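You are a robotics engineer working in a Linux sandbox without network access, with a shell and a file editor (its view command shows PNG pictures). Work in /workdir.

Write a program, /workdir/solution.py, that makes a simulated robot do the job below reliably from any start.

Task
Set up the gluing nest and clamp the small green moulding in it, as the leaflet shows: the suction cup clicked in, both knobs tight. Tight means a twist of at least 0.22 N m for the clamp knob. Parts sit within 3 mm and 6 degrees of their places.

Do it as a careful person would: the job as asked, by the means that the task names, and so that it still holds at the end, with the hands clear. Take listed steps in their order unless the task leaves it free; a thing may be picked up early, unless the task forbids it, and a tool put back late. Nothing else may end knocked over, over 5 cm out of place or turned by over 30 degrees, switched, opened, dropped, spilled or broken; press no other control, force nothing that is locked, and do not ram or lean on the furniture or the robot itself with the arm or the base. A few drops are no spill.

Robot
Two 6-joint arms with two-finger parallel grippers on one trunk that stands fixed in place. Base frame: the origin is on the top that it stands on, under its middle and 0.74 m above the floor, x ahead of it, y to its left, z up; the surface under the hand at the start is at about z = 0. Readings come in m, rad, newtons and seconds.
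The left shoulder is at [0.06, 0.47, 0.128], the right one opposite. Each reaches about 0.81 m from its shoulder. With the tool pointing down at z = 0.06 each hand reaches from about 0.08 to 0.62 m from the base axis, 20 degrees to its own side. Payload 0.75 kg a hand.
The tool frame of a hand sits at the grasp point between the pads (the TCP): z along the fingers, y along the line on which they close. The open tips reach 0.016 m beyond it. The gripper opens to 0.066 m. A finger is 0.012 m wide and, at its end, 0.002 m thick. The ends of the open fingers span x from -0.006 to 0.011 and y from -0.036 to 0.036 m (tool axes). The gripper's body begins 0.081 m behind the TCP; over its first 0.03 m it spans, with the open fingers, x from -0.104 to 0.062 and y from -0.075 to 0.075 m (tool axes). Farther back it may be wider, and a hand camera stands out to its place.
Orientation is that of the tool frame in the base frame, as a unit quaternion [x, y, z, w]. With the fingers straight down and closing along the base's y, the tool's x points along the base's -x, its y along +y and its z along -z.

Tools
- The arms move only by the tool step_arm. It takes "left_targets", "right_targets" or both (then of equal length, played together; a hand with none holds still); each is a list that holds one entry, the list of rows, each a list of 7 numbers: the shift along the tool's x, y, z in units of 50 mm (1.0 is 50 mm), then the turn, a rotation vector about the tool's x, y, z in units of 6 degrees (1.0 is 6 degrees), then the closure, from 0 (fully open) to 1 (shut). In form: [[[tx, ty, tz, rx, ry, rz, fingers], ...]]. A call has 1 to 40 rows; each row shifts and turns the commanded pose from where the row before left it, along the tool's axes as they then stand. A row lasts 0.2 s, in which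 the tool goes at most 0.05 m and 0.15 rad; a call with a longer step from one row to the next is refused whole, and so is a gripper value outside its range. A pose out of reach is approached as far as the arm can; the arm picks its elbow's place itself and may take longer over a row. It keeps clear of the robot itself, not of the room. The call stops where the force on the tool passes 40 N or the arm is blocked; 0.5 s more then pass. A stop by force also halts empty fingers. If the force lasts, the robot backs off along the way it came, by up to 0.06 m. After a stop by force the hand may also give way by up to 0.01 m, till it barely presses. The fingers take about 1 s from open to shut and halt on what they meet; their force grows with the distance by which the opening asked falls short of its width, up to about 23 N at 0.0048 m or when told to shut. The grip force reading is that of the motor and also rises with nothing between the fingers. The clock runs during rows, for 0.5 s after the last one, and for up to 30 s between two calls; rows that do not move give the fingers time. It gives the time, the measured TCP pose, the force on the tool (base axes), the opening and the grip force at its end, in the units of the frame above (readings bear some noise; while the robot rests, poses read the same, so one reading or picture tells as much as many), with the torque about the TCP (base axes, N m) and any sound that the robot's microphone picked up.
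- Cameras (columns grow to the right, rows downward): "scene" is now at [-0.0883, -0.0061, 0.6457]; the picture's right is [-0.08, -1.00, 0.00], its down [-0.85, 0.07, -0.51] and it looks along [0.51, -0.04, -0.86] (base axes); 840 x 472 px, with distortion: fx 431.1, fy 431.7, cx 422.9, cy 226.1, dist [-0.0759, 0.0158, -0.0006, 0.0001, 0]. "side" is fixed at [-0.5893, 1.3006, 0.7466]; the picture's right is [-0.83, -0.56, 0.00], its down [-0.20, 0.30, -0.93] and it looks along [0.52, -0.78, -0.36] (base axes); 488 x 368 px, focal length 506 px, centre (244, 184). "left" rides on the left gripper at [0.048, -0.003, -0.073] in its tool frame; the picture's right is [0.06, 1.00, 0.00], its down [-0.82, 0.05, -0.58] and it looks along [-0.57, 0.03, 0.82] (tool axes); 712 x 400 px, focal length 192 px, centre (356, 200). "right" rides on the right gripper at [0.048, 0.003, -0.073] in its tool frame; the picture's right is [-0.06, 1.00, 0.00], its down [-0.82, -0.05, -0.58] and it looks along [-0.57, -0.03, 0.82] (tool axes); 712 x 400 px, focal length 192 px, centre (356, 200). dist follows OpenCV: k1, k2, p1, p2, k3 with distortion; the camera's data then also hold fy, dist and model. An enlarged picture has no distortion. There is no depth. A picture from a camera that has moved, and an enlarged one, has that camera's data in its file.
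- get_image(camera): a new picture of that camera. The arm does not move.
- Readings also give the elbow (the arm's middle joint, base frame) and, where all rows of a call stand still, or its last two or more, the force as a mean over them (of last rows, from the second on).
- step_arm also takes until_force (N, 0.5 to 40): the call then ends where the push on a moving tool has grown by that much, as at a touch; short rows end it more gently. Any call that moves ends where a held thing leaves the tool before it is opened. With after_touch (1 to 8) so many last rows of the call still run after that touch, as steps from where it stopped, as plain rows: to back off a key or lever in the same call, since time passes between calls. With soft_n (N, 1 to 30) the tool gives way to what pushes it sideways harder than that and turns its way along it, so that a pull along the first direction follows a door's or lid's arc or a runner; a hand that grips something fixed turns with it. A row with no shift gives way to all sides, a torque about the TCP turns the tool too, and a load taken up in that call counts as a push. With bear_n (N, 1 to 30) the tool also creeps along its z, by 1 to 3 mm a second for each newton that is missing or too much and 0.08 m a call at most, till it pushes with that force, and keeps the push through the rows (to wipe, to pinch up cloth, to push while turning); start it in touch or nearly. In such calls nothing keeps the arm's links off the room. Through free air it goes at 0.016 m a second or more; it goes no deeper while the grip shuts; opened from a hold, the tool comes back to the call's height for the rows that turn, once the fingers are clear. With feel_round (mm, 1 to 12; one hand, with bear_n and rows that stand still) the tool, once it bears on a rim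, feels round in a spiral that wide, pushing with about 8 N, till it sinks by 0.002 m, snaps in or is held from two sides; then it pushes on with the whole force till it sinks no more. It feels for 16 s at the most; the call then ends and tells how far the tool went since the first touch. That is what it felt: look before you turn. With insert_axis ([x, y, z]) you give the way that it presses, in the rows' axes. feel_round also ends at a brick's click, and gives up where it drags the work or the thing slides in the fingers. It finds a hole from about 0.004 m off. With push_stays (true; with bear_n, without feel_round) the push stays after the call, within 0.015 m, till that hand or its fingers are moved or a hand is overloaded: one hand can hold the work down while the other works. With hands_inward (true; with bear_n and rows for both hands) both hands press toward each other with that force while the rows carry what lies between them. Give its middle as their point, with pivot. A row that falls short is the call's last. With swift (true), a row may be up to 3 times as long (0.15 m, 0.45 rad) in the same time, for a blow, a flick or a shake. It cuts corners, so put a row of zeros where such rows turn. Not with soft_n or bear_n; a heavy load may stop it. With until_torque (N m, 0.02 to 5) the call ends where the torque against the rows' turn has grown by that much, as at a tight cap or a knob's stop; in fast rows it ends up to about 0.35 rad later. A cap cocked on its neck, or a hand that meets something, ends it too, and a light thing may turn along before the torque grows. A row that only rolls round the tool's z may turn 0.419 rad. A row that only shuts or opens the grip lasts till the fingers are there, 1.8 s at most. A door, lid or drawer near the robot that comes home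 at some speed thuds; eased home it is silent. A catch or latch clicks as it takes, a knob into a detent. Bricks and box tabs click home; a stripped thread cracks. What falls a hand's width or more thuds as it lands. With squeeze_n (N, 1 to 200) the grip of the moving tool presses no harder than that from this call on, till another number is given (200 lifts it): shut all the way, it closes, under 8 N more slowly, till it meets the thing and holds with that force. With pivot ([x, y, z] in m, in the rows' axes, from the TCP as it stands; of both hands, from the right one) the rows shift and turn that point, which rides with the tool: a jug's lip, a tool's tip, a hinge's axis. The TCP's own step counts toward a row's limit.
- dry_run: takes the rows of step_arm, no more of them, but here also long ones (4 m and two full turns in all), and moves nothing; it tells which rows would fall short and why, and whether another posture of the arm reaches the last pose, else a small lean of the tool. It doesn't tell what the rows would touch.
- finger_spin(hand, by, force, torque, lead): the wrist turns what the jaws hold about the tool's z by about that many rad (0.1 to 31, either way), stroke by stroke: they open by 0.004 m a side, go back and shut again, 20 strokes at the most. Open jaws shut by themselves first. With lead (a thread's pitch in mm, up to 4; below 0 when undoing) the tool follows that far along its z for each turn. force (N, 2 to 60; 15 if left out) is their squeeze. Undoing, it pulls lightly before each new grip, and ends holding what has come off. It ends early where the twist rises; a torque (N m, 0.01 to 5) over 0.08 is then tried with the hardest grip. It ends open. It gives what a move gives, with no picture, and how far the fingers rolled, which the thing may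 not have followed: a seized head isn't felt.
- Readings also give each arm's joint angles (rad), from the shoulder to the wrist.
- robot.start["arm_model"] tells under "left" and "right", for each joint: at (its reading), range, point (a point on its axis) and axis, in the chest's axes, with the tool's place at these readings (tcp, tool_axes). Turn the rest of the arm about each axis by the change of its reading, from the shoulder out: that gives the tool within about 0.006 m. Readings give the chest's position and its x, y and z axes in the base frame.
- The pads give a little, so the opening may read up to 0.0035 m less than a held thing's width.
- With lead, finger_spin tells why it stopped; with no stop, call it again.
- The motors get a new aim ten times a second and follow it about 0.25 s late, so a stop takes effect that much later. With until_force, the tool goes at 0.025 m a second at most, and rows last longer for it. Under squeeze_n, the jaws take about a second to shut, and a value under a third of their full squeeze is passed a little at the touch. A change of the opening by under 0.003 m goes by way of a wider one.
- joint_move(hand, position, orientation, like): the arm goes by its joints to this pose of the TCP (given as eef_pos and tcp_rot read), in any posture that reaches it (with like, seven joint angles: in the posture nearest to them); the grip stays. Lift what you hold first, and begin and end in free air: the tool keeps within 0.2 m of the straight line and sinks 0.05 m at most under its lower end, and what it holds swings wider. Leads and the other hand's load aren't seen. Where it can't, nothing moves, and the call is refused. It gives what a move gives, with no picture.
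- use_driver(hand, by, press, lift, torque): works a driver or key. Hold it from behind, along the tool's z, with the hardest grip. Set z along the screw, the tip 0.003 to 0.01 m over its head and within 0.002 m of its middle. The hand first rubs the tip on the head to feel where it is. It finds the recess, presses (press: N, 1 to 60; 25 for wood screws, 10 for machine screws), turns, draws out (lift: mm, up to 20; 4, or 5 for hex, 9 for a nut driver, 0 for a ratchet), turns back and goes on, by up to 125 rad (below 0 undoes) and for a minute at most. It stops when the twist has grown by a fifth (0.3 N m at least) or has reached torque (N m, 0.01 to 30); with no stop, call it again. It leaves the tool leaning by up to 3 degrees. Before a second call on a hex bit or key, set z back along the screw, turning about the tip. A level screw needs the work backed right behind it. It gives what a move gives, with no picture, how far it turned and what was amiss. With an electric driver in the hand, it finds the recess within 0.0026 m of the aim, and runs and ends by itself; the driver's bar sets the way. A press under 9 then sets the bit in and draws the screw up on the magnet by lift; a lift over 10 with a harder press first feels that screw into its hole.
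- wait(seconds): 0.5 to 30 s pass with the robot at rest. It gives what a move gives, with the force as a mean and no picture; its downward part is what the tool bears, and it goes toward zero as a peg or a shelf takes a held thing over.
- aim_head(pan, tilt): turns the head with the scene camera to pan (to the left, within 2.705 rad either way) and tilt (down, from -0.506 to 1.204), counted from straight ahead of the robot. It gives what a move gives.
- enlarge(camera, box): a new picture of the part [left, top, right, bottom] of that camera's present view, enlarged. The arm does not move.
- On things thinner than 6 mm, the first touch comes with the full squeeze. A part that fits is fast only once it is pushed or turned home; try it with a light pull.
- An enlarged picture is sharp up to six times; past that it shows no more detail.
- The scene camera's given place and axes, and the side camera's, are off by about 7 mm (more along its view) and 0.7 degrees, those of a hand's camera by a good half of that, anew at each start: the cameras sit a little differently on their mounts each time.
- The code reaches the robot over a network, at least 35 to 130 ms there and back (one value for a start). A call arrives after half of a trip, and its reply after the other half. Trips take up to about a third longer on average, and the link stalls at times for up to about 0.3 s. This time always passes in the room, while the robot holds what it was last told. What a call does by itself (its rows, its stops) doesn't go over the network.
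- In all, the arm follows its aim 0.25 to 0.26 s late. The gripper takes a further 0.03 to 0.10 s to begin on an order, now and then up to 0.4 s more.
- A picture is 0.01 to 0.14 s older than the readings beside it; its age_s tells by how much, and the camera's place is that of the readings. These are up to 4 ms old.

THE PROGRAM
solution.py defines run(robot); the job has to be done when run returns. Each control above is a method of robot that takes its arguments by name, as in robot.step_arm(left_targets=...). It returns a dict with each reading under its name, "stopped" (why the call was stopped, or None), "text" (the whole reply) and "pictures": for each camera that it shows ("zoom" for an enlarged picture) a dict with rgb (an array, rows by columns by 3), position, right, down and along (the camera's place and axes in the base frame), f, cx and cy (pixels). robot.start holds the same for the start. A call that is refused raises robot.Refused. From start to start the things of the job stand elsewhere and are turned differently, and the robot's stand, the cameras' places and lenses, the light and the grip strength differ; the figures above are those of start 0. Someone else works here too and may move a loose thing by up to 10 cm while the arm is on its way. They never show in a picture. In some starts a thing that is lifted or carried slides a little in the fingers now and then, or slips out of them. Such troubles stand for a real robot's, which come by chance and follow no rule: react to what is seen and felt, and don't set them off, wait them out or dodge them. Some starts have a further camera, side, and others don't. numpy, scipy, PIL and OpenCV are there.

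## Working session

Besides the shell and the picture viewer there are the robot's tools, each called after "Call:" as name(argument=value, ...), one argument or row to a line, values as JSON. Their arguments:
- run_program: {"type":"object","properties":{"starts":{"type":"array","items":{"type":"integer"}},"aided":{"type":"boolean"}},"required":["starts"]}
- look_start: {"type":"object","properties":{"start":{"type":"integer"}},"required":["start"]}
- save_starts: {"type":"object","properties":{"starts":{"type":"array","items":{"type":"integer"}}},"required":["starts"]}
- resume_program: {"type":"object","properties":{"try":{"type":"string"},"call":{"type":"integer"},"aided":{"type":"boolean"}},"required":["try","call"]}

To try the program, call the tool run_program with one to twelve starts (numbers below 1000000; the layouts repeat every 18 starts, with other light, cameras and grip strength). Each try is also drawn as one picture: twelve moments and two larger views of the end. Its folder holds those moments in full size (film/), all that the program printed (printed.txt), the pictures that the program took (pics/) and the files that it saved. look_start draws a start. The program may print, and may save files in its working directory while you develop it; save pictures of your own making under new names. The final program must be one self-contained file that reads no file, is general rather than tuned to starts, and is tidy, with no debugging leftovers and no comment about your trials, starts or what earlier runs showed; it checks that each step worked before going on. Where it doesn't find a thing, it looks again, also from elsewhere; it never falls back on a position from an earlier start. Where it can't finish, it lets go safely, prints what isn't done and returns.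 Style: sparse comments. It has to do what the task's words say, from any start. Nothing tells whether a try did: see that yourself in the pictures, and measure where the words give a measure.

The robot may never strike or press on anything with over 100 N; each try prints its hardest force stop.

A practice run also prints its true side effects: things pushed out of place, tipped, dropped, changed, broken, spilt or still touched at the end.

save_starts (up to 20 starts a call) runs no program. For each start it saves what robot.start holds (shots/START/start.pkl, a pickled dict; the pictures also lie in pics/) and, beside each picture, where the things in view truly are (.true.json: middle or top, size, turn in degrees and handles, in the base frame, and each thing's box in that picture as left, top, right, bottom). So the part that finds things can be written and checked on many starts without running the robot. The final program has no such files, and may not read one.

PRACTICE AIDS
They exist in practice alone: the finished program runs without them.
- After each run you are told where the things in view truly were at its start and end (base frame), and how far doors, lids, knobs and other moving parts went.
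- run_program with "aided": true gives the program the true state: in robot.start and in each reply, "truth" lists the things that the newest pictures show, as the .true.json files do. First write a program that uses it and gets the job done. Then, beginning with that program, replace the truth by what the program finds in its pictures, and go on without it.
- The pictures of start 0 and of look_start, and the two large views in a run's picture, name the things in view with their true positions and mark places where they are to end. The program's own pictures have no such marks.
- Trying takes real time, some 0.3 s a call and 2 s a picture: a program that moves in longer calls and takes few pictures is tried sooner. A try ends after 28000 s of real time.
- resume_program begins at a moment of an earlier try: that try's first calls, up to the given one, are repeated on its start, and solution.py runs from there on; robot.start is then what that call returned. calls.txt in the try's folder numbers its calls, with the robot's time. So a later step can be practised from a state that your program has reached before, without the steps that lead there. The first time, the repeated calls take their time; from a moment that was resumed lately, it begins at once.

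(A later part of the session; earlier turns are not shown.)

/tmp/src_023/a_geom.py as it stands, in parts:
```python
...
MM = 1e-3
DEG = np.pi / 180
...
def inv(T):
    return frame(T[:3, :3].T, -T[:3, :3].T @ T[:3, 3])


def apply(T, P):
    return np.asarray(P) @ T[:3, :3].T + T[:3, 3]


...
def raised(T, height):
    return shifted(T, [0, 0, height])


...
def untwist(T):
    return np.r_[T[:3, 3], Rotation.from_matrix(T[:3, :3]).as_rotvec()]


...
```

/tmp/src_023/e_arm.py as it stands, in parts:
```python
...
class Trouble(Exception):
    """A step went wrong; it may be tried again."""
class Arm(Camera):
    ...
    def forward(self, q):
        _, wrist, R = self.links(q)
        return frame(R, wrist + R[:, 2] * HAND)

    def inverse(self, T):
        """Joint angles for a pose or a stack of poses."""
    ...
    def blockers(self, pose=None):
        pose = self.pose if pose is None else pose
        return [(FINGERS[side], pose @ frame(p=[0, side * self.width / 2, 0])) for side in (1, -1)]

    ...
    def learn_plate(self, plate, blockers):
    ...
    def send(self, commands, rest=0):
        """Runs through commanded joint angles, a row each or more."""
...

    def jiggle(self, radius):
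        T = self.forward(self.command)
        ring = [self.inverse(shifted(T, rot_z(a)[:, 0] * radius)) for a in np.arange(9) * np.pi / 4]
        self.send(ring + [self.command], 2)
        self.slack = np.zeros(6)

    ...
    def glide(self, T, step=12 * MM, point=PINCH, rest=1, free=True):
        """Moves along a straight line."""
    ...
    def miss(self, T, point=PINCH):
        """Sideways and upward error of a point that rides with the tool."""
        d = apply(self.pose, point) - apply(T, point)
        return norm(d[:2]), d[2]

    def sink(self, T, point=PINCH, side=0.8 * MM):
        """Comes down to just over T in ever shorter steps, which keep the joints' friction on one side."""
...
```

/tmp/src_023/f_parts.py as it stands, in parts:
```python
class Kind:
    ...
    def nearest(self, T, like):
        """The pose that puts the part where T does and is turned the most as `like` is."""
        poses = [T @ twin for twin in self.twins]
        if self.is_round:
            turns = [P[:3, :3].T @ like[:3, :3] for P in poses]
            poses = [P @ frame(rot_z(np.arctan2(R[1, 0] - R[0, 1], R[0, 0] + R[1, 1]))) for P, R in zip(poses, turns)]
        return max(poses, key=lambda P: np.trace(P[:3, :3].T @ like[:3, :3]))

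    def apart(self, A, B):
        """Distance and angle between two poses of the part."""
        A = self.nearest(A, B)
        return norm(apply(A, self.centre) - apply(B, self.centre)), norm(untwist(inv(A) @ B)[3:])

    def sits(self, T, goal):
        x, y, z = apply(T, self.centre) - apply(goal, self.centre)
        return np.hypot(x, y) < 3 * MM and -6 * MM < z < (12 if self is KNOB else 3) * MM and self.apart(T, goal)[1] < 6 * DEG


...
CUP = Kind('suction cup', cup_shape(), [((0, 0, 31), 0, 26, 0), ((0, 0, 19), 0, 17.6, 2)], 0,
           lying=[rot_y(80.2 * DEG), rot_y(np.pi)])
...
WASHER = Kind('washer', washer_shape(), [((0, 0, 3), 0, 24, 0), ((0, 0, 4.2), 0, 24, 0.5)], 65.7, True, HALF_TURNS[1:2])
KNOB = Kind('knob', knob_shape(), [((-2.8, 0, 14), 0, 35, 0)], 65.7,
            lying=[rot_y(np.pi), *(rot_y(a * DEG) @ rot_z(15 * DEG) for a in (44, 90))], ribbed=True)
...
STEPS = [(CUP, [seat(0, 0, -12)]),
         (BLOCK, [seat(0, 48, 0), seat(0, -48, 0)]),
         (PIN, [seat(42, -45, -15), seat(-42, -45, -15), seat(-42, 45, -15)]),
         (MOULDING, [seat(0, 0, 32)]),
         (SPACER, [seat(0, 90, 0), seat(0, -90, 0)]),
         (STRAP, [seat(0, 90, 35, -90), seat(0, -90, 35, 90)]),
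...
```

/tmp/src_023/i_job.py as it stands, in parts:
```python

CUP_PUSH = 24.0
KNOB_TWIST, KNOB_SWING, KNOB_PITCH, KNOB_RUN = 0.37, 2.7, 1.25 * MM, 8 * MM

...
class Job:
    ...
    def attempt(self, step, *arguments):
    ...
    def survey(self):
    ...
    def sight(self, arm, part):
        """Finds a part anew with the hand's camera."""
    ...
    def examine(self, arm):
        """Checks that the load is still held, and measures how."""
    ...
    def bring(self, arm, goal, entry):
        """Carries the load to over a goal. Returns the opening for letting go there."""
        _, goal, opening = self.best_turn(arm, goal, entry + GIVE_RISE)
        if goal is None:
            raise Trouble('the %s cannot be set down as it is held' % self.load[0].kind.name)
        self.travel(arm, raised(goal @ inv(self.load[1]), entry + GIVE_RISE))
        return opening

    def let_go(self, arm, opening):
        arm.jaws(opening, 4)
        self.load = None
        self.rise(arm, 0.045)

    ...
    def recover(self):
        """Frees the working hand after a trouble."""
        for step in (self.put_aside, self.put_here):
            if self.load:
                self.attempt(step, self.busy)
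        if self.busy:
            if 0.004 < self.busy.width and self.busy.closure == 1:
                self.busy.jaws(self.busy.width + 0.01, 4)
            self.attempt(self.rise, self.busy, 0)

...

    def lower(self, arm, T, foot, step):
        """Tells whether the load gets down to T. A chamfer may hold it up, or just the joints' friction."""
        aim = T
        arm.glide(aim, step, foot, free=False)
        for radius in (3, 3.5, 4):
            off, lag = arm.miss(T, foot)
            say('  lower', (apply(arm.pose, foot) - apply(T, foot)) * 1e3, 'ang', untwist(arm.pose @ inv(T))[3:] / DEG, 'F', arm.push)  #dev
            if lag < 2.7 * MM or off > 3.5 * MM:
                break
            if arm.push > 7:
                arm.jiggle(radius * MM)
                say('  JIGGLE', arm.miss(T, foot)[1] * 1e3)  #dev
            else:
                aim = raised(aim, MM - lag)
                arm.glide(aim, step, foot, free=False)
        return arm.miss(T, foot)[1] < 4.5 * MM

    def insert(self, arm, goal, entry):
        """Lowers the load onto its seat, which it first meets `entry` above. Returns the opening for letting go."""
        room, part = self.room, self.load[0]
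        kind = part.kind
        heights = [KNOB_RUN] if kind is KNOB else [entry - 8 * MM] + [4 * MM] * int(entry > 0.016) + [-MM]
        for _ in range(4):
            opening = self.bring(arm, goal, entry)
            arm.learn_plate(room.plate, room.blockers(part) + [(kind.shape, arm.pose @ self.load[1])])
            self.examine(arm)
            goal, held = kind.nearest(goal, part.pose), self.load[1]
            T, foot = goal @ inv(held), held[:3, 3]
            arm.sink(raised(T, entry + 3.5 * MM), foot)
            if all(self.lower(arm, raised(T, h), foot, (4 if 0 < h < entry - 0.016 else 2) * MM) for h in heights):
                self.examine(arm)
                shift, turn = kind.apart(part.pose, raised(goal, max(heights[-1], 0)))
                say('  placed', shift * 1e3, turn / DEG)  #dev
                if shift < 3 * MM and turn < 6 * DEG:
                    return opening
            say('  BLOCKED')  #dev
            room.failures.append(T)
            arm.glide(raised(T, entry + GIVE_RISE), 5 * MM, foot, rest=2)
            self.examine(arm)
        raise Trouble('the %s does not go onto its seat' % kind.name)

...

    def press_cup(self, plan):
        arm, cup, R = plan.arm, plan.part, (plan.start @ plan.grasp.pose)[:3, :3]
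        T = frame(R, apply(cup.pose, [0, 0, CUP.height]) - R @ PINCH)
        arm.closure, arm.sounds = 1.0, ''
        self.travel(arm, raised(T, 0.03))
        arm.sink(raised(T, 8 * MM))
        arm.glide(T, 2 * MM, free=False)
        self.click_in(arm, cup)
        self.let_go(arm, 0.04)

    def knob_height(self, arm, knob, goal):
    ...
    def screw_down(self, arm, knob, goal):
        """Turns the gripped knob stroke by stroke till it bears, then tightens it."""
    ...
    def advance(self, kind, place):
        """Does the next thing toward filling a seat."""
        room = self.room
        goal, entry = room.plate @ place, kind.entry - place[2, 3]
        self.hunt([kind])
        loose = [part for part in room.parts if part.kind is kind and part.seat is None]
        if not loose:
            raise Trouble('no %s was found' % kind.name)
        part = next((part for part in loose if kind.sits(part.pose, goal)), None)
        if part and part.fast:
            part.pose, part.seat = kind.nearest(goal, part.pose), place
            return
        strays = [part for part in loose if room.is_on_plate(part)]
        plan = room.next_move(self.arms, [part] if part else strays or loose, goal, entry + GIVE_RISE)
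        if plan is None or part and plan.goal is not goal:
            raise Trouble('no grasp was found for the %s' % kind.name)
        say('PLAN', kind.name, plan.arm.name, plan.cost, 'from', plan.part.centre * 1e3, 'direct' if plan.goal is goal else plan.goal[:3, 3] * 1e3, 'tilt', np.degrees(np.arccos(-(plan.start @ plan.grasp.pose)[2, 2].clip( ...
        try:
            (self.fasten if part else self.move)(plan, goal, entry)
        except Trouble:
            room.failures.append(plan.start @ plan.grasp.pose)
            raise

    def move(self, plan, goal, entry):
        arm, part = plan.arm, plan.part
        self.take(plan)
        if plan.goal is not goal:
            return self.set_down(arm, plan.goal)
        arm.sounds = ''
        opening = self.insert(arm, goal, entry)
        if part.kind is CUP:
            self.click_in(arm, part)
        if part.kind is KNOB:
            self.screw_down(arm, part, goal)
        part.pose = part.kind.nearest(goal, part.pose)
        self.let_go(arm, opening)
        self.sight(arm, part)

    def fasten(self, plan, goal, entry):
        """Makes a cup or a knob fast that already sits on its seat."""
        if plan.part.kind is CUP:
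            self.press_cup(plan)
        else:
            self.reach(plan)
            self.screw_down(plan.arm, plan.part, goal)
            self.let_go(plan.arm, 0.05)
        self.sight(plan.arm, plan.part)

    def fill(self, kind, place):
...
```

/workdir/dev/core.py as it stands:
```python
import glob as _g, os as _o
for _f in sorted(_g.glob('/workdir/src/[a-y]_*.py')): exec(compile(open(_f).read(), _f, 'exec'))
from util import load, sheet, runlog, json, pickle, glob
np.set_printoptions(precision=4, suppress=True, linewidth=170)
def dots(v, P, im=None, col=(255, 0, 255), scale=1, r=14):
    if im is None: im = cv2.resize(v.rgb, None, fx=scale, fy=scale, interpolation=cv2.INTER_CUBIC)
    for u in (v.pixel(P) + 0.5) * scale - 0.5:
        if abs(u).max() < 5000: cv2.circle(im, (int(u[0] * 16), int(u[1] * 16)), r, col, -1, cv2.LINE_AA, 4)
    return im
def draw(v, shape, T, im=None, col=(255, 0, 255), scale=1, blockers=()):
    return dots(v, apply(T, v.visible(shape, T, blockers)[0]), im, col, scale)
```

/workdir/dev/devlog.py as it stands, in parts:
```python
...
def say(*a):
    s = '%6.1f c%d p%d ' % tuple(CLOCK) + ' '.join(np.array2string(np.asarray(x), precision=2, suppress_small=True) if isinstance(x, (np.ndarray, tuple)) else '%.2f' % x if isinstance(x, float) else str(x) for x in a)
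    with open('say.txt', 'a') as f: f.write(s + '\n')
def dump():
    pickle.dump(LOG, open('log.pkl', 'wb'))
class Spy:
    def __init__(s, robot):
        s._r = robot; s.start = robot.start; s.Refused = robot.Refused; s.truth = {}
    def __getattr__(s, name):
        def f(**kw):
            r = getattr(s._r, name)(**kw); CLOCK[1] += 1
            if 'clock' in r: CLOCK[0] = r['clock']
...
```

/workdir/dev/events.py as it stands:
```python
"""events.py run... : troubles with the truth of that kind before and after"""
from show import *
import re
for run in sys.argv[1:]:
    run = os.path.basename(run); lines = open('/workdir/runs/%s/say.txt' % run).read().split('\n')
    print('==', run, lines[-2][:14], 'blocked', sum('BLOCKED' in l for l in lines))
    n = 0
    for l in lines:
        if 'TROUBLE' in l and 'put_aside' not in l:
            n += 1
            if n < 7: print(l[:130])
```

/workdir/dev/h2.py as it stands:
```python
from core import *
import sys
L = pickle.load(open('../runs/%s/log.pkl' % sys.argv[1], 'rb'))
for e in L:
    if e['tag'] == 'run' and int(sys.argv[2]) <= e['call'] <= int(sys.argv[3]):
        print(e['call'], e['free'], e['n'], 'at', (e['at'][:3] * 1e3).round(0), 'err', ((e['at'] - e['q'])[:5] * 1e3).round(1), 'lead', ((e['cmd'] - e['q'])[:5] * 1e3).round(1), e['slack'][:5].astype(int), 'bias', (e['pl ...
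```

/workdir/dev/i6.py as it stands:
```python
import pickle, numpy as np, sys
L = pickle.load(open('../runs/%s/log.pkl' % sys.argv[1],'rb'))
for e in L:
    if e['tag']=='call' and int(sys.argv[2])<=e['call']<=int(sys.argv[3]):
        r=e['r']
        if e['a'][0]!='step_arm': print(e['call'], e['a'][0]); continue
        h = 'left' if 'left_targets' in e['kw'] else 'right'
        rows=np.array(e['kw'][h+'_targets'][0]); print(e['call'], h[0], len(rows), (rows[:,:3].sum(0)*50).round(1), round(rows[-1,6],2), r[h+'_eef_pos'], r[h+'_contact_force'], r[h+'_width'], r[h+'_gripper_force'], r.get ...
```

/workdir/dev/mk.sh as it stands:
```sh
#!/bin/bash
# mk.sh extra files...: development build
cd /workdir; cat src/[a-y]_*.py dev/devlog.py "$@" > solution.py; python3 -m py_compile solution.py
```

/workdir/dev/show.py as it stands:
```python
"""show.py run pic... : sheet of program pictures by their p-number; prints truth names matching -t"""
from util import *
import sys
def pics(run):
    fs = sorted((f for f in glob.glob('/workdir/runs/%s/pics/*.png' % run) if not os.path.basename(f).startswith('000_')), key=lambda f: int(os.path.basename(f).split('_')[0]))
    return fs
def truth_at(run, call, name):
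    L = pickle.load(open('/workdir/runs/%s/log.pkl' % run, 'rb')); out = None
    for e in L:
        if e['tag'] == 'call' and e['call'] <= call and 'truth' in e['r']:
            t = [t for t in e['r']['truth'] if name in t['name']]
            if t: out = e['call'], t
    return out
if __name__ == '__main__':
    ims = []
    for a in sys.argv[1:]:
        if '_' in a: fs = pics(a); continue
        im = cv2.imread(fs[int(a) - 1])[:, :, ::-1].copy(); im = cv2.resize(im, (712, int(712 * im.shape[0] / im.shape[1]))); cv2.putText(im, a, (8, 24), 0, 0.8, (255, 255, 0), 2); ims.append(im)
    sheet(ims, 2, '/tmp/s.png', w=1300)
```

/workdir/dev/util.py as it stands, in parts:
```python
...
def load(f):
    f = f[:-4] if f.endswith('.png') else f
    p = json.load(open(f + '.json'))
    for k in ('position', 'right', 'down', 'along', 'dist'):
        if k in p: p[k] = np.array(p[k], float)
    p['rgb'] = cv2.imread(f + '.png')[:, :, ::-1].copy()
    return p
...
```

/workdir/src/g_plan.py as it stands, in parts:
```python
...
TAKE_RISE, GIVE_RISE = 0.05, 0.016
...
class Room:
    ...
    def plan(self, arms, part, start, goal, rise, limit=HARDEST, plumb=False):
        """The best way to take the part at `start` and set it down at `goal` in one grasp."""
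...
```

```bash
cd /workdir/dev; python3 i6.py 023_start18 583 594 washer | cut -c1-250; python3 h2.py 023_start18 584 592 | cut -c1-200; python3 show.py 023_start18 284 285 288 294; python3 i6.py 023_start21 224 229; python3 i6.py 023_start21 244 251
```

```text
583 enlarge
584 enlarge
585 r 5 [ -0.7  -2.2 -13.5] 1.0 [0.2904, 0.0834, 0.1057] [4.0, 8.3, 0.4] 0.0226 23.0   [([0.428, -0.195, 0.027], 0), ([0.287, 0.09, 0.093], 0)]
586 r 2 [ 0.7 -0.8  1.5] 1.0 [0.2902, 0.0825, 0.1034] [3.1, 5.4, -0.4] 0.0226 23.2   [([0.428, -0.195, 0.027], 0), ([0.287, 0.089, 0.091], 0)]
587 r 4 [-3.8 -1.3 -5. ] 1.0 [0.2909, 0.0826, 0.1048] [-0.8, 1.0, -2.5] 0.0226 22.7   [([0.428, -0.195, 0.027], 0), ([0.288, 0.089, 0.092], 0)]
588 r 4 [3.3 0.3 5.6] 1.0 [0.2918, 0.082, 0.1028] [3.6, 7.8, -0.6] 0.0226 23.3   [([0.428, -0.195, 0.027], 0), ([0.289, 0.089, 0.09], 1)]
589 r 4 [-5.6  2.4 -5.1] 1.0 [0.2909, 0.0829, 0.1062] [2.2, 2.4, -1.4] 0.0226 23.2   [([0.428, -0.195, 0.027], 0), ([0.288, 0.09, 0.093], 1)]
590 r 10 [10.6 -1.1 30.6] 1.0 [0.2917, 0.0862, 0.1012] [-1.9, -4.0, -1.2] 0.0226 22.3   [([0.428, -0.195, 0.027], 0), ([0.288, 0.093, 0.088], 1)]
591 r 11 [ 8.4 -0.7 10.7] 1.0 [0.2916, 0.0876, 0.0972] [1.9, 4.3, 10.8] 0.0226 23.6   [([0.428, -0.195, 0.027], 0), ([0.288, 0.094, 0.086], 23)]
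592 r 7 [ 1.4 -0.1 -0.5] 1.0 [0.2916, 0.0874, 0.0971] [-0.5, 1.0, 8.8] 0.0226 23.0   [([0.428, -0.195, 0.027], 0), ([0.288, 0.094, 0.086], 23)]
593 r 9 [-12.6  -1.  -27.4] 1.0 [0.291, 0.0821, 0.1098] [-2.4, -4.9, -1.3] 0.0226 22.7   [([0.428, -0.195, 0.027], 0), ([0.288, 0.088, 0.099], 25)]
594 enlarge
585 True 4 at [1118.  709.  934.] err [ 0.2 -5.6  3.8 -3.7 -6.3] lead [ -2.3 -60.   11.8   5.7 -16.6] [-1 -1  1  1 -1] bias [-0.3 -5.1  7.9]
586 True 1 at [1117.  710.  942.] err [ -0.1   4.7 -13.7  -2.4   7.9] lead [ -2.5 -53.1  -3.5   3.3  -6.2] [-1 -1  1  1 -1] bias [-0.2 -8.5 10.2]
587 True 3 at [1117.  705.  946.] err [-0.   1.7 -8.3  0.2  4. ] lead [ -2.5 -51.4 -20.3   3.5   1.7] [-1 -1 -1  1  1] bias [-0.3 -5.7  2. ]
588 True 3 at [1117.  703.  958.] err [  0.4   4.6 -12.3   3.2   8.4] lead [ -2.1 -46.8 -15.3   6.7   1.4] [-1 -1  1  1 -1] bias [-0.3 -5.7 -3. ]
589 True 3 at [1118.  699.  958.] err [-0.2  1.1 -3.3 -0.   1.7] lead [  1.7 -45.7 -27.7   6.7   6.8] [ 1 -1 -1  1  1] bias [ -0.3  -5.7 -10.4]
590 False 9 at [1118.  720.  962.] err [-0.9  7.7  8.9 -1.3  1.7] lead [  0.8  -5.1 -18.8   5.4   0.8] [ 1  1 -1  1 -1] bias [ -0.4  -5.7 -12.4]
591 False 10 at [1119.  719.  988.] err [-0.1 12.2  9.6 -8.3  5.9] lead [-2.6 -0.6 -2.7 -1.1  5. ] [-1  1  1  1 -1] bias [ -0.4  -5.7 -12.4]
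592 False 6 at [1118.  716.  994.] err [-0.9  9.4 13.7 -5.9  1.7] lead [-3.5 -3.3  1.3 -2.1  6.8] [-1  1  1 -1 -1] bias [ -0.4  -5.7 -12.4]
224 r 2 [-0.1  0.4  2.9] 0.45 [0.0675, -0.3004, 0.0368] [1.3, -0.1, 1.6] 0.036 0.2   
225 r 5 [0. 0. 0.] 1.0 [0.0676, -0.301, 0.036] [-0.2, -0.3, 5.7] 0.0186 32.9   
226 r 5 [ -1.5  -2.9 -19. ] 1.0 [0.0685, -0.3013, 0.0474] [-0.2, 0.6, -3.5] 0.0186 32.6   
227 r 5 [  6.1  -2.6 -28.2] 1.0 [0.0689, -0.3023, 0.077] [0.0, -0.7, -2.3] 0.0 24.4   
228 r 24 [  6.6  20.  -59.7] 1.0 [0.0687, -0.3019, 0.0784] [1.1, -0.9, 0.4] 0.0 25.1  stopped in row 1 (right hand): the held thing left the tool; the commanded pose is now the measured one 
229 joint_move
244 r 5 [0. 0. 0.] 1.0 [0.4964, -0.3351, 0.0319] [1.9, 1.0, 8.3] 0.0189 33.3   
245 r 5 [  3.3   6.9 -32.5] 1.0 [0.4953, -0.3358, 0.042] [-0.1, 0.2, -2.3] 0.0189 33.1   
246 r 5 [  1.8   0.7 -29. ] 1.0 [0.4964, -0.3373, 0.0712] [-0.6, -0.7, -3.3] 0.0189 33.2   
247 enlarge
248 r 24 [ 417.2 -191.1  -12.8] 1.0 [0.4335, -0.2626, 0.1222] [3.9, 1.8, 0.1] 0.0 25.9  stopped in row 11 (right hand): the held thing left the tool; the commanded pose is now the measured one 
249 joint_move
250 r 34 [351.   74.6  92.1] 1.0 [0.0544, -0.1352, 0.0529] [-0.3, -0.1, 1.9] 0.0 25.9   
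251 r 9 [ 50.8 -14.1 -82.5] 1.0 [0.0619, -0.18, 0.1311] [0.6, 3.7, 0.8] 0.0 26.0   
```

View /tmp/s.png

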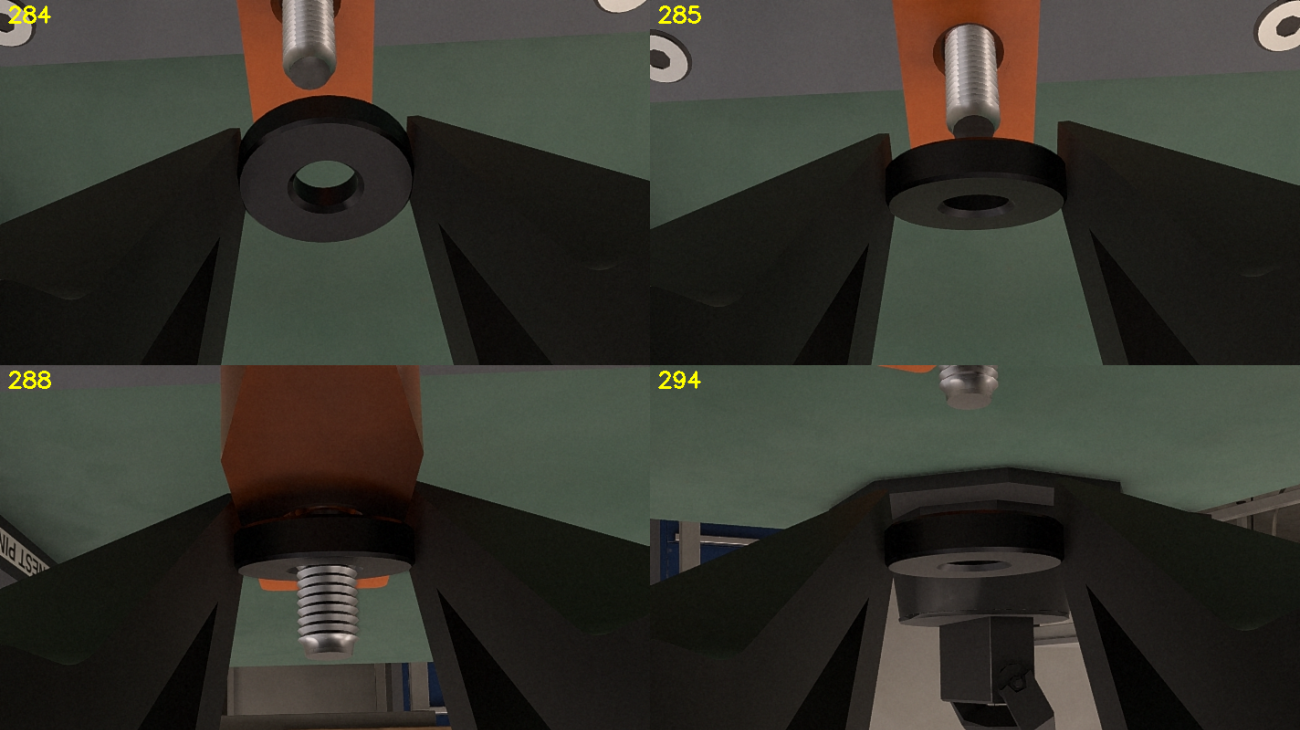

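```bash
cd /workdir; python3 - <<'E'
p='src/i_job.py'; s=open(p).read()
old=s[s.index('    def lower(self'):s.index('    def press_cup(')]
new='''    def lower(self, arm, T, foot, step):
        """Tells whether the load gets down to T. A chamfer may hold it up, or just the joints' friction."""
        aim = T
        if arm.miss(T, foot)[1] > 1.5 * MM:
            arm.glide(aim, step, foot, free=False)
        for radius in (3, 3.5, 4):
            off, lag = arm.miss(T, foot)
            say('  lower', (apply(arm.pose, foot) - apply(T, foot)) * 1e3, 'ang', untwist(arm.pose @ inv(T))[3:] / DEG, 'F', arm.push)  #dev
            if lag < 2.7 * MM or off > 3.5 * MM:
                break
            if arm.push > 7 or off > 2.5 * MM:
                arm.jiggle(radius * MM)
                say('  JIGGLE', arm.miss(T, foot)[1] * 1e3)  #dev
            else:
                aim = raised(aim, MM - lag)
                arm.glide(aim, step, foot, free=False)
        off, lag = arm.miss(T, foot)
        return off < 3.5 * MM and lag < 4.5 * MM

    def insert(self, arm, goal, entry):
        """Lowers the load onto its seat, which it first meets `entry` above. Returns the opening for letting go."""
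        room, part = self.room, self.load[0]
        kind = part.kind
        heights = [KNOB_RUN] if kind is KNOB else [entry - 8 * MM] + [4 * MM] * int(entry > 0.016) + [-MM]
        for _ in range(4):
            opening = self.bring(arm, goal, entry)
            arm.learn_plate(room.plate, room.blockers(part) + [(kind.shape, arm.pose @ self.load[1])])
            self.examine(arm)
            goal, held = kind.nearest(goal, part.pose), self.load[1]
            T, foot = goal @ inv(held), held[:3, 3]
            arm.sink(raised(T, entry + 3.5 * MM), foot)
            if all(self.lower(arm, raised(T, h), foot, (4 if 0 < h < entry - 0.016 else 2) * MM) for h in heights):
                self.examine(arm)
                say('  placed', (part.centre - apply(goal, kind.centre)) * 1e3, kind.apart(part.pose, goal)[1] / DEG)  #dev
                if kind.sits(part.pose, goal, 20 if kind is WASHER else 6):
                    return opening
            say('  BLOCKED')  #dev
            room.failures.append(T)
            arm.glide(raised(T, entry + GIVE_RISE), 5 * MM, foot, rest=2)
            self.examine(arm)
        raise Trouble('the %s does not go onto its seat' % kind.name)

    def click_in(self, arm, cup, opening):
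        """Presses ever harder till the cup is heard to snap, or has borne far more than that takes.

        A light pull frees it again, so the hand lets go while it still presses.
        """
        start = arm.pose
        for _ in range(16):
            arm.sounds = ''
            arm.press(3 * MM)
            say('  press', arm.push, arm.sounds)  #dev
            clicked = 'snap' in arm.sounds or arm.push > CUP_PUSH
            if clicked or arm.miss(start)[1] < -6 * MM:
                break
        arm.press(min(9 - arm.push, 0) / STIFFNESS)
        self.let_go(arm, opening)
        cup.fast = clicked and 'pop' not in arm.sounds.rpartition('snap')[2]
        say('  CUP fast', cup.fast, arm.sounds)  #dev

'''
s=s.replace(old,new)
s=s.replace('''        arm.closure, arm.sounds = 1.0, ''
''','''        arm.closure = 1.0
''')
s=s.replace('''        self.click_in(arm, cup)
        self.let_go(arm, 0.04)
''','''        self.click_in(arm, cup, 0)
''')
old=s[s.index("        arm.sounds = ''\n        opening = self.insert"):s.index('    def fasten(')]
new='''        opening = self.insert(arm, goal, entry)
        part.pose = part.kind.nearest(raised(goal, KNOB_RUN * (part.kind is KNOB)), part.pose)
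        if part.kind is KNOB:
            self.screw_down(arm, part, goal)
        if part.kind is CUP:
            self.click_in(arm, part, opening)
        else:
            self.let_go(arm, opening)
        self.sight(arm, part)

'''
new='''        opening = self.insert(arm, goal, entry)
        if part.kind is KNOB:
            self.screw_down(arm, part, goal)
        part.pose = part.kind.nearest(goal, part.pose)
        if part.kind is CUP:
            self.click_in(arm, part, opening)
        else:
            self.let_go(arm, opening)
        self.sight(arm, part)

'''
s=s.replace(old,new)
s=s.replace('''        """Frees the working hand after a trouble."""
''','''        """Frees the working hand after a trouble."""
        if self.load and self.busy.width < 0.004:
            self.attempt(self.examine, self.busy)
''')
s=s.replace("CUP_PUSH = 24.0\n","CUP_PUSH, STIFFNESS = 24.0, 1.4 / MM\n")
open(p,'w').write(s)
p='src/e_arm.py'; s=open(p).read()
s=s.replace('''    def jiggle(self, radius):''','''    def press(self, depth):
        """Lowers the commanded pose just so much."""
        self.send([self.inverse(raised(self.forward(self.command), -depth))], 2)

    def jiggle(self, radius):''')
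open(p,'w').write(s)
p='src/f_parts.py'; s=open(p).read()
s=s.replace('''    def sits(self, T, goal):''','''    def sits(self, T, goal, degrees=6):''').replace("self.apart(T, goal)[1] < 6 * DEG","self.apart(T, goal)[1] < degrees * DEG")
open(p,'w').write(s)
E
grep -h "placed" runs/023*/say.txt | awk '{print $5}' | sort -n | tail -12 | tr '\n' ' '; grep -h -A0 "knob" runs/023_start4/say.txt | tail -12 | cut -c1-150; dev/mk.sh
```

```text
1.89 1.93 1.98 1.98 2.00 2.00 2.13 2.19 2.35 2.38 2.74 2.96  628.1 c392 p119 PLAN knob left 0.01 from [120.    20.    11.75] direct tilt 0.00 open 51.00
 638.6 c395 p120   sight knob 0.77 129 [1.03 0.11] z 0.71 1.00
--
 746.4 c448 p125   knob 0.79 127 [-0.07  0.02  0.06] 1.00
--
 759.2 c458 p126   sight knob 0.76 127 [0.64 0.22] z 72.55 1.00
 759.2 c458 p126 PLAN knob right 0.03 from [ 307.57 -324.1    13.2 ] direct tilt 0.39 open 51.00
 768.0 c462 p127   sight knob 0.84 138 [1.52 0.3 ] z 0.94 1.00
--
 870.3 c511 p132   knob 0.83 133 [ 0.14 -0.33 -0.02] 1.00
--
 882.0 c520 p133   sight knob 0.78 128 [0.89 0.11] z 72.65 1.00
```

```bash
cd /workdir; sed -i 's/(12 if self is KNOB else 3) \* MM/(11 if self is KNOB else 3) * MM/' src/f_parts.py
cat > dev/only1.py <<'E'
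def run(robot):
    robot = Spy(robot); job = Job(robot)
    try:
        job.survey(); job.fill(CUP, STEPS[0][1][0])
    except Exception:
        say(traceback.format_exc()); print(traceback.format_exc()[-400:])
    dump()
E
dev/mk.sh dev/only1.py
```

```text
(no output)
```

Call:
resume_program(
  try="023_start14",
  call=72,
  aided=true,
)

```text
start 14: the program crashed; ended at 126 s after 0 calls; force stops 0; side effects: none; picture: runs/024_start14/film.png
truly, at the start (base frame, m): nest pin middle [0.466, 0.151, 0.01], turned -174.0 degrees; nest pin middle [0.401, 0.265, 0.028], turned 127.0 degrees; nest pin middle [0.383, 0.333, 0.01], turned -96.0 degrees; small green moulding middle [0.236, 0.34, 0.011], turned -149.0 degrees; rest block middle [0.467, -0.023, 0.016], turned 93.0 degrees; brass spacer middle [0.487, -0.412, 0.018], turned 168.0 degrees; clamp strap middle [0.386, -0.23, 0.006], turned -151.0 degrees; clamp washer middle [0.478, -0.145, 0.027], turned -90.0 degrees; rest block middle [0.364, -0.133, 0.016], turned -123.0 degrees; brass spacer middle [0.284, -0.4, 0.018], turned 160.0 degrees; clamp strap middle [0.239, -0.154, 0.006], turned 151.0 degrees; clamp washer middle [0.478, -0.195, 0.027], turned -90.0 degrees; suction cup middle [0.465, 0.112, 0.022], turned -119.0 degrees; clamp knob middle [0.136, -0.297, 0.012], turned -82.0 degrees; clamp knob middle [0.193, 0.01, 0.012], turned -69.0 degrees; leaflet middle [0.619, 0.06, 0.133], turned -88.0 degrees
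truly, at the end (base frame, m): nest pin middle [0.466, 0.151, 0.01], turned -174.0 degrees; nest pin middle [0.401, 0.265, 0.028], turned 127.0 degrees; nest pin middle [0.383, 0.333, 0.01], turned -96.0 degrees; small green moulding middle [0.236, 0.34, 0.011], turned -149.0 degrees; rest block middle [0.467, -0.023, 0.016], turned 93.0 degrees; brass spacer middle [0.487, -0.412, 0.018], turned 168.0 degrees; clamp strap middle [0.386, -0.23, 0.006], turned -151.0 degrees; clamp washer middle [0.478, -0.145, 0.027], turned -90.0 degrees; rest block middle [0.364, -0.133, 0.016], turned -123.0 degrees; brass spacer middle [0.284, -0.4, 0.018], turned 160.0 degrees; clamp strap middle [0.239, -0.154, 0.006], turned 151.0 degrees; clamp washer middle [0.478, -0.195, 0.027], turned -90.0 degrees; suction cup middle [0.338, 0.05, 0.03], turned -162.0 degrees; clamp knob middle [0.136, -0.297, 0.012], turned -82.0 degrees; clamp knob middle [0.193, 0.01, 0.012], turned -69.0 degrees
Traceback (most recent call last):
  File "solution.py", line 1882, in run
    robot = Spy(robot); job = Job(robot)
                              ~~~^^^^^^^
  File "solution.py", line 1424, in __init__
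    self.robot, self.head, self.room = robot, Head(robot), None
                                              ~~~~^^^^^^^
  File "solution.py", line 351, in __init__
    self.viewpoint = given_pose(robot.start['pictures']['scene'])
                                ~~~~~~~~~~~~~~~~~~~~~~~^^^^^^^^^
KeyError: 'scene'
```

```bash
cd /workdir; python3 - <<'E'
p='dev/devlog.py'; s=open(p).read()
s=s.replace("""s.Refused = robot.Refused; s.truth = {}
""","""s.Refused = robot.Refused; s.truth = {}
        if 'scene' not in s.start.get('pictures', {}):
            s.start = dict(s.start, pictures={c: robot.get_image(camera=c)['pictures'][c] for c in ('scene', 'left', 'right')})
""")
open(p,'w').write(s)
E
dev/mk.sh dev/only1.py
```

```text
(no output)
```

Call:
resume_program(
  try="023_start14",
  call=72,
  aided=true,
)

```text
start 14: the program ran to its end; ended at 218 s after 62 calls; force stops 0; side effects: none; picture: runs/025_start14/film.png
truly, at the start (base frame, m): nest pin middle [0.466, 0.151, 0.01], turned -174.0 degrees; nest pin middle [0.401, 0.265, 0.028], turned 127.0 degrees; nest pin middle [0.383, 0.333, 0.01], turned -96.0 degrees; small green moulding middle [0.236, 0.34, 0.011], turned -149.0 degrees; rest block middle [0.467, -0.023, 0.016], turned 93.0 degrees; brass spacer middle [0.487, -0.412, 0.018], turned 168.0 degrees; clamp strap middle [0.386, -0.23, 0.006], turned -151.0 degrees; clamp washer middle [0.478, -0.145, 0.027], turned -90.0 degrees; rest block middle [0.364, -0.133, 0.016], turned -123.0 degrees; brass spacer middle [0.284, -0.4, 0.018], turned 160.0 degrees; clamp strap middle [0.239, -0.154, 0.006], turned 151.0 degrees; clamp washer middle [0.478, -0.195, 0.027], turned -90.0 degrees; suction cup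 middle [0.465, 0.112, 0.022], turned -119.0 degrees; clamp knob middle [0.136, -0.297, 0.012], turned -82.0 degrees; clamp knob middle [0.193, 0.01, 0.012], turned -69.0 degrees; leaflet middle [0.619, 0.06, 0.133], turned -88.0 degrees
truly, at the end (base frame, m): nest pin middle [0.466, 0.151, 0.01], turned -174.0 degrees; nest pin middle [0.401, 0.265, 0.028], turned 127.0 degrees; nest pin middle [0.383, 0.333, 0.01], turned -96.0 degrees; small green moulding middle [0.236, 0.34, 0.011], turned -149.0 degrees; rest block middle [0.467, -0.023, 0.016], turned 93.0 degrees; brass spacer middle [0.487, -0.412, 0.018], turned 168.0 degrees; clamp strap middle [0.386, -0.23, 0.006], turned -151.0 degrees; clamp washer middle [0.478, -0.145, 0.027], turned -90.0 degrees; rest block middle [0.364, -0.133, 0.016], turned -123.0 degrees; brass spacer middle [0.284, -0.4, 0.018], turned 160.0 degrees; clamp strap middle [0.239, -0.154, 0.006], turned 151.0 degrees; clamp washer middle [0.478, -0.195, 0.027], turned -90.0 degrees; suction cup middle [0.338, 0.05, 0.03], turned -162.0 degrees; clamp knob middle [0.136, -0.297, 0.012], turned -82.0 degrees; clamp knob middle [0.193, 0.01, 0.012], turned -69.0 degrees; leaflet middle [0.619, 0.06, 0.133], turned -88.0 degrees
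```

```bash
cd /workdir; r=$(ls -d runs/*_start14 | tail -1); echo $r; grep -v "^.*room " $r/say.txt | cut -c1-170 | tail -40
```

```text
runs/025_start14
 129.5 c11 p8 seed moulding [240. 354.] 0.75 0.86 336 [1.   0.46]
 129.5 c12 p9 seed knob [ 146. -308.] 0.96 0.81 138 [1.   1.37]
 129.5 c13 p10 seed knob [206.   8.] 0.95 0.76 130 [1.   0.87]
 129.5 c14 p11 seed strap [ 400. -230.] 0.54 0.93 166 [1.   0.14]
 129.5 c15 p12 seed strap [ 242. -154.] 0.39 0.94 166 [1.   0.32]
 129.5 c16 p13 seed suction cup [376.  52.] 0.43 1.00 70 [1.   7.86]
 129.5 c17 p14 seed spacer [ 298. -414.] 0.77 0.84 97 [ 1.   -0.33]
 129.5 c18 p15 seed spacer [ 510. -428.] 0.76 0.78 90 [ 1.   -0.47]
 129.5 c19 p16 seed rest block [ 390. -142.] 0.66 0.82 138 [1.   0.18]
 129.5 c20 p17 seed rest block [498. -26.] 0.65 0.82 137 [1.   0.15]
 129.5 c21 p18 seed nest pin [484. 158.] 0.69 0.84 161 [-0.19 15.42]
 129.5 c22 p19 seed nest pin [408. 336.] 0.65 0.75 127 [-0.15 14.08]
 129.5 c23 p20 seed nest pin [418. 268.] 0.50 0.89 139 [1.   0.27]
 129.5 c24 p21 holder 1 0.82 109 [ -0.76 -24.93  23.79] 1.00
 129.5 c24 p21 holder 1 0.83 111 [-0.78 25.2  23.79] 1.00
 129.5 c25 p22   tips left 0.98 89
 149.1 c27 p23   plate left 0.87 531 moved [ 4.91 -0.9   3.22]
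 158.2 c29 p24   plate left 0.81 532 moved [-0.44 -0.08  1.03]
 164.4 c31 p25   plate left 0.80 595 moved [ 0.11  1.29 -1.35]
 167.7 c33 p26   plate left 0.84 494 moved [-0.06  0.13  0.01]
 167.7 c34 p27   tips right 0.99 85
 178.2 c37 p28   plate right 0.79 600 moved [  6.9    4.42 -11.27]
 184.9 c39 p29   plate right 0.89 286 moved [ 3.17 -1.08  0.45]
 187.8 c41 p30   plate right 0.77 580 moved [0.63 0.6  1.32]
 191.2 c43 p31   plate right 0.82 526 moved [ 0.01 -0.12  0.02]
 191.2 c43 p31 PLAN suction cup left 0.01 from [343.64  47.79  29.61] direct tilt 0.41 open 42.00
 206.0 c49 p31    TEXT step_arm heard: snap
 207.2 c50 p31   press 16.30 
 208.3 c51 p31   press 18.70 
 209.5 c52 p31   press 19.30 
 210.7 c53 p31   press 22.50 
 212.1 c54 p31   press 24.10 
 218.3 c58 p31   CUP fast True 
 218.3 c59 p32   sight suction cup 1.00 48 [0.48 0.19] z 7.40 1.00
```

```bash
cd /workdir; for r in 018_start4 018_start14; do grep -E "PLAN|TROUBLE|HUNT|sight" runs/$r/say.txt | head -8 | cut -c1-150; echo; done; grep -E "PLAN|TROUBLE|HUNT|sight|TEXT" runs/018_start6/say.txt | grep -A8 "PLAN knob" | cut -c1-150 | sed -n 1,30p
```

```text
  61.6 c43 p31 PLAN suction cup left 0.20 from [413.54  74.68  21.8 ] direct tilt 10.00 open 42.00
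  70.5 c46 p32   sight suction cup 0.09 5 [15.45  0.08] z 0.29 1.00
  70.5 c46 p32 TROUBLE advance the suction cup is not where it was
  70.5 c46 p32 HUNT ['suction cup'] [0.41 0.07 0.03]
  74.6 c49 p34 PLAN suction cup left 0.09 from [424.36 142.78  21.76] [280.  320.   43.5] tilt 0.95 open 42.00
  97.3 c51 p35   sight suction cup 0.85 109 [0.95 1.94] z 44.36 -1.00
 122.1 c67 p37 PLAN suction cup left 0.00 from [280.   320.    21.75] [280.  320.   43.5] tilt 0.00 open 42.00
 136.4 c69 p38   sight suction cup 0.86 107 [0.99 0.97] z 44.25 -1.00

  79.4 c45 p33 HUNT ['nest pin'] [0.42 0.33 0.03]
  88.4 c51 p37 PLAN suction cup left 0.02 from [470.47 109.5   21.83] direct tilt 0.19 open 42.00
  96.8 c53 p38   sight suction cup 0.29 14 [20.87  0.69] z 0.19 1.00
  96.8 c53 p38 TROUBLE advance the suction cup is not where it was
  96.8 c53 p38 HUNT ['suction cup'] [0.47 0.11 0.03]
 100.8 c56 p40 PLAN suction cup left 0.21 from [456.61  55.91  21.57] [160.  160.   43.5] tilt 10.35 open 42.00
 129.0 c58 p41   sight suction cup 0.87 106 [0.65 0.58] z 43.95 -1.00
 151.8 c73 p43 PLAN suction cup left 0.00 from [160.   160.    21.75] [160.  160.   43.5] tilt 0.00 open 42.00

 685.7 c393 p118 PLAN knob right 0.07 from [ 349.95 -394.26   12.23] direct tilt 0.48 open 51.00
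 693.6 c395 p119   sight knob 0.87 144 [0.63 0.63] z 0.57 1.00
 791.5 c445 p123    TEXT step_arm stopped in row 9 (right hand): the torque grew by the amount asked; the commanded pose is now the measured one
 803.9 c456 p125   sight knob 0.87 142 [0.38 0.08] z 72.29 1.00
 803.9 c456 p125 PLAN knob right 0.04 from [ 271.19 -342.62   12.94] direct tilt 0.52 open 51.00
 812.5 c458 p126   sight knob 0.87 142 [0.95 0.58] z 0.89 1.00
 832.4 c471 p127 TROUBLE advance the knob sits badly in the hand
 836.7 c473 p128 TROUBLE put_aside the knob sits badly in the hand
 844.5 c477 p128 PLAN knob right 0.05 from [ 404.14 -382.19   12.05] direct tilt 0.69 open 51.00
 848.3 c479 p129   sight knob 0.39 65 [ 8.36 88.71] z 17.76 0.01
 848.3 c479 p129 TROUBLE advance the knob is not where it was
 848.3 c479 p129 HUNT ['knob'] [ 0.4  -0.38  0.03]
 856.5 c486 p135 HUNT ['knob'] None
 872.7 c492 p140 HUNT ['knob'] [ 0.4  -0.32  0.02]
 885.8 c497 p144 HUNT ['knob'] [ 0.54 -0.3   0.02]
 896.2 c502 p148 HUNT ['knob'] [ 0.19 -0.33  0.02]
 905.9 c508 p153 HUNT ['knob'] [ 0.4  -0.04  0.02]
```

Call:
resume_program(
  try="018_start4",
  call=46,
  aided=true,
)

```text
start 4: the program ran to its end; ended at 221 s after 96 calls; force stops 0; side effects: none; picture: runs/026_start4/film.png
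truly, at the start (base frame, m): nest pin middle [0.534, 0.319, 0.028], turned -113.0 degrees; nest pin middle [0.422, 0.408, 0.028], turned -38.0 degrees; nest pin middle [0.336, 0.205, 0.028], turned 58.0 degrees; small green moulding middle [0.1, 0.199, 0.011], turned 104.0 degrees; rest block middle [0.525, -0.258, 0.016], turned -120.0 degrees; brass spacer middle [0.238, -0.172, 0.018], turned -150.0 degrees; clamp strap middle [0.305, -0.242, 0.006], turned 109.0 degrees; clamp washer middle [0.428, -0.195, 0.027], turned -90.0 degrees; rest block middle [0.589, -0.364, 0.016], turned -54.0 degrees; brass spacer middle [0.126, -0.353, 0.018], turned -158.0 degrees; clamp strap middle [0.339, -0.446, 0.006], turned 12.0 degrees; clamp washer middle [0.428, -0.245, 0.027], turned -87.0 degrees; suction cup middle [0.425, 0.055, 0.022], turned 69.0 degrees; clamp knob middle [0.421, -0.329, 0.012], turned 97.0 degrees; clamp knob middle [0.314, -0.344, 0.012], turned 15.0 degrees; leaflet middle [0.573, 0.003, 0.133], turned -92.0 degrees
truly, at the end (base frame, m): nest pin middle [0.534, 0.319, 0.028], turned -113.0 degrees; nest pin middle [0.422, 0.408, 0.028], turned -38.0 degrees; nest pin middle [0.336, 0.205, 0.028], turned 58.0 degrees; small green moulding middle [0.1, 0.199, 0.011], turned 104.0 degrees; rest block middle [0.525, -0.258, 0.016], turned -120.0 degrees; brass spacer middle [0.238, -0.172, 0.018], turned -150.0 degrees; clamp strap middle [0.305, -0.242, 0.006], turned 109.0 degrees; clamp washer middle [0.428, -0.195, 0.027], turned -90.0 degrees; rest block middle [0.589, -0.364, 0.016], turned -54.0 degrees; brass spacer middle [0.126, -0.353, 0.018], turned -158.0 degrees; clamp strap middle [0.339, -0.446, 0.006], turned 12.0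 degrees; clamp washer middle [0.428, -0.245, 0.027], turned -87.0 degrees; suction cup middle [0.288, 0.0, 0.03], turned 150.0 degrees; clamp knob middle [0.421, -0.329, 0.012], turned 97.0 degrees; clamp knob middle [0.314, -0.344, 0.012], turned 15.0 degrees; leaflet middle [0.573, 0.003, 0.133], turned -92.0 degrees
```

```bash
cd /workdir; r=$(ls -d runs/*_start4 | tail -1); echo $r; grep -v -E "room |seed|plate (left|right)" $r/say.txt | cut -c1-170 | tail -60
```

```text
runs/026_start4
  74.8 c24 p21 holder 1 0.81 109 [ -0.52 -24.89  23.87] 1.00
  74.8 c24 p21 holder 1 0.83 109 [-0.68 25.21 23.77] 1.00
  74.8 c25 p22   tips left 1.00 91
 105.5 c34 p27   tips right 1.00 74
 128.3 c43 p31 PLAN suction cup right 8.45 from [424.31 142.69  22.  ] [  81.44 -170.72    7.04] tilt 60.51 open 33.60
 145.8 c45 p32   sight suction cup 0.84 99 [0.95 0.96] z 43.82 -1.00
 152.6 c49 p32   width 16.50 of 17.60 miss [0.43 1.07]
 156.1 c52 p33   in hand 0.94 111 [-0.6  -0.04  0.99 -0.19  1.43  0.31] w 16.50
 164.1 c54 p34   in hand 0.91 107 [-0.04 -0.03 -0.03  0.03 -0.04 -0.05] w 16.50
 172.7 c60 p34 PLAN suction cup right 3.32 from [ 100.   -160.     10.74] direct tilt 40.20 open 42.00
 178.6 c62 p35   sight suction cup 1.00 69 [5.21 2.92] z 7.00 0.16
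 186.3 c67 p35   width 25.50 of 26.00 miss [ 0.22 -0.54]
 189.8 c70 p36   in hand 1.00 30 [-0.4  -0.23  0.35  0.58 -0.87  0.48] w 25.50
 196.6 c73 p38   in hand 1.00 31 [ 0.33  0.17 -0.07  0.2  -0.06  0.17] w 25.50
 201.2 c76 p38   lower [-0.62  1.06 -1.56] ang [-0.06  0.12  0.01] F 1.30
 202.4 c77 p38    TEXT step_arm heard: snap
 202.4 c77 p38   lower [-0.29  0.4   0.66] ang [ 0.02 -0.11 -0.08] F 6.80
 202.4 c78 p39   in hand 1.00 31 [-0.08 -0.07  0.36  0.11  0.1   0.1 ] w 25.50
 202.4 c78 p39   placed [-0.12  0.37 -0.67] 0.30
 203.7 c79 p39   press 9.10 
 204.9 c80 p39   press 9.40 
 206.0 c81 p39   press 16.00 
 207.2 c82 p39   press 18.10 
 208.3 c83 p39   press 19.60 
 209.5 c84 p39   press 20.90 
 210.6 c85 p39   press 22.00 
 211.8 c86 p39   press 22.50 
 212.9 c87 p39   press 22.80 
 214.1 c88 p39   press 25.70 
 220.6 c92 p39   CUP fast True 
 220.6 c93 p40   sight suction cup 1.00 30 [0.45 0.07] z 7.64 1.00
```

```bash
cd /workdir; python3 - <<'E'
p='src/i_job.py'; s=open(p).read()
old=s[s.index('    def click_in('):s.index('    def press_cup(')]
new='''    def click_in(self, arm, cup, opening):
        """Presses the cup home, the harder if no snap is heard. A light pull frees it, so the hand lets go pressing."""
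        start = arm.pose
        for _ in range(16):
            arm.press(3 * MM)
            say('  press', arm.push, arm.sounds)  #dev
            home = arm.push > (CUP_PUSH / 2 if arm.sounds.endswith('snap') else CUP_PUSH)
            if home or arm.miss(start)[1] < -6 * MM:
                break
        arm.press(min(9 - arm.push, 0) / STIFFNESS)
        self.let_go(arm, opening)
        cup.fast = home and not arm.sounds.endswith('pop')
        say('  CUP fast', cup.fast, arm.sounds)  #dev

'''
s=s.replace(old,new)
s=s.replace('''        try:
            (self.fasten if part''','''        plan.arm.sounds = ''
        try:
            (self.fasten if part''')
open(p,'w').write(s)
E
python3 - <<'E'
import pickle, glob, collections
c = collections.Counter()
for f in glob.glob('/workdir/runs/023*/log.pkl') + glob.glob('/workdir/runs/018*/log.pkl'):
    for e in pickle.load(open(f, 'rb')):
        if e['tag'] == 'call' and e['r'].get('heard'): c[repr(e['r']['heard'])] += 1
print(c)
E
cat runs/018*/say.txt runs/023*/say.txt | grep TROUBLE | cut -d' ' -f2- | sed -E 's/.*TROUBLE //; s/row [0-9]+/row N/; s/(left|right) (arm|hand)/X/g' | cut -c1-90 | sort | uniq -c | sort -rn; cd dev; python3 events.py ../runs/023* | grep ==
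```

```text
Counter({"'snap'": 22, "'pop'": 2})
     10 advance no knob was found
      4 advance the X was stopped (stopped in row N (X): the held thing left the tool; the command
      3 advance the nest pin is not where it was
      2 travel out of the X's reach
      2 put_aside the suction cup is not in the hand
      2 advance the suction cup is not where it was
      2 advance the spacer is not where it was
      2 advance the rest block is not where it was
      2 advance no nest pin was found
      1 put_aside the washer cannot be set down as it is held
      1 put_aside the spacer is not in the hand
      1 put_aside the nest pin is not in the hand
      1 put_aside the knob sits badly in the hand
      1 lookout the X was stopped (stopped in row N (X): the held thing left the tool; the command
      1 look_round the washer holder was not found
      1 advance the washer lies otherwise than planned
      1 advance the washer does not go onto its seat
      1 advance the spacer is not in the hand
      1 advance the spacer cannot be set down as it is held
      1 advance the nest pin lies otherwise than planned
      1 advance the moulding is not where it was
      1 advance the knob sits badly in the hand
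      1 advance the knob is not where it was
== 023_start13  877.6 c506 p1 blocked 0
== 023_start14  879.6 c500 p1 blocked 0
== 023_start15  884.3 c505 p1 blocked 1
== 023_start16  907.6 c513 p1 blocked 0
== 023_start17  891.8 c499 p1 blocked 0
== 023_start18 1660.8 c845 p3 blocked 4
== 023_start21  937.5 c514 p1 blocked 0
== 023_start22  873.1 c496 p1 blocked 0
== 023_start24 1013.5 c548 p1 blocked 1
== 023_start29  947.9 c535 p1 blocked 1
== 023_start4  882.0 c520 p1 blocked 1
== 023_start6  928.0 c506 p1 blocked 0
```

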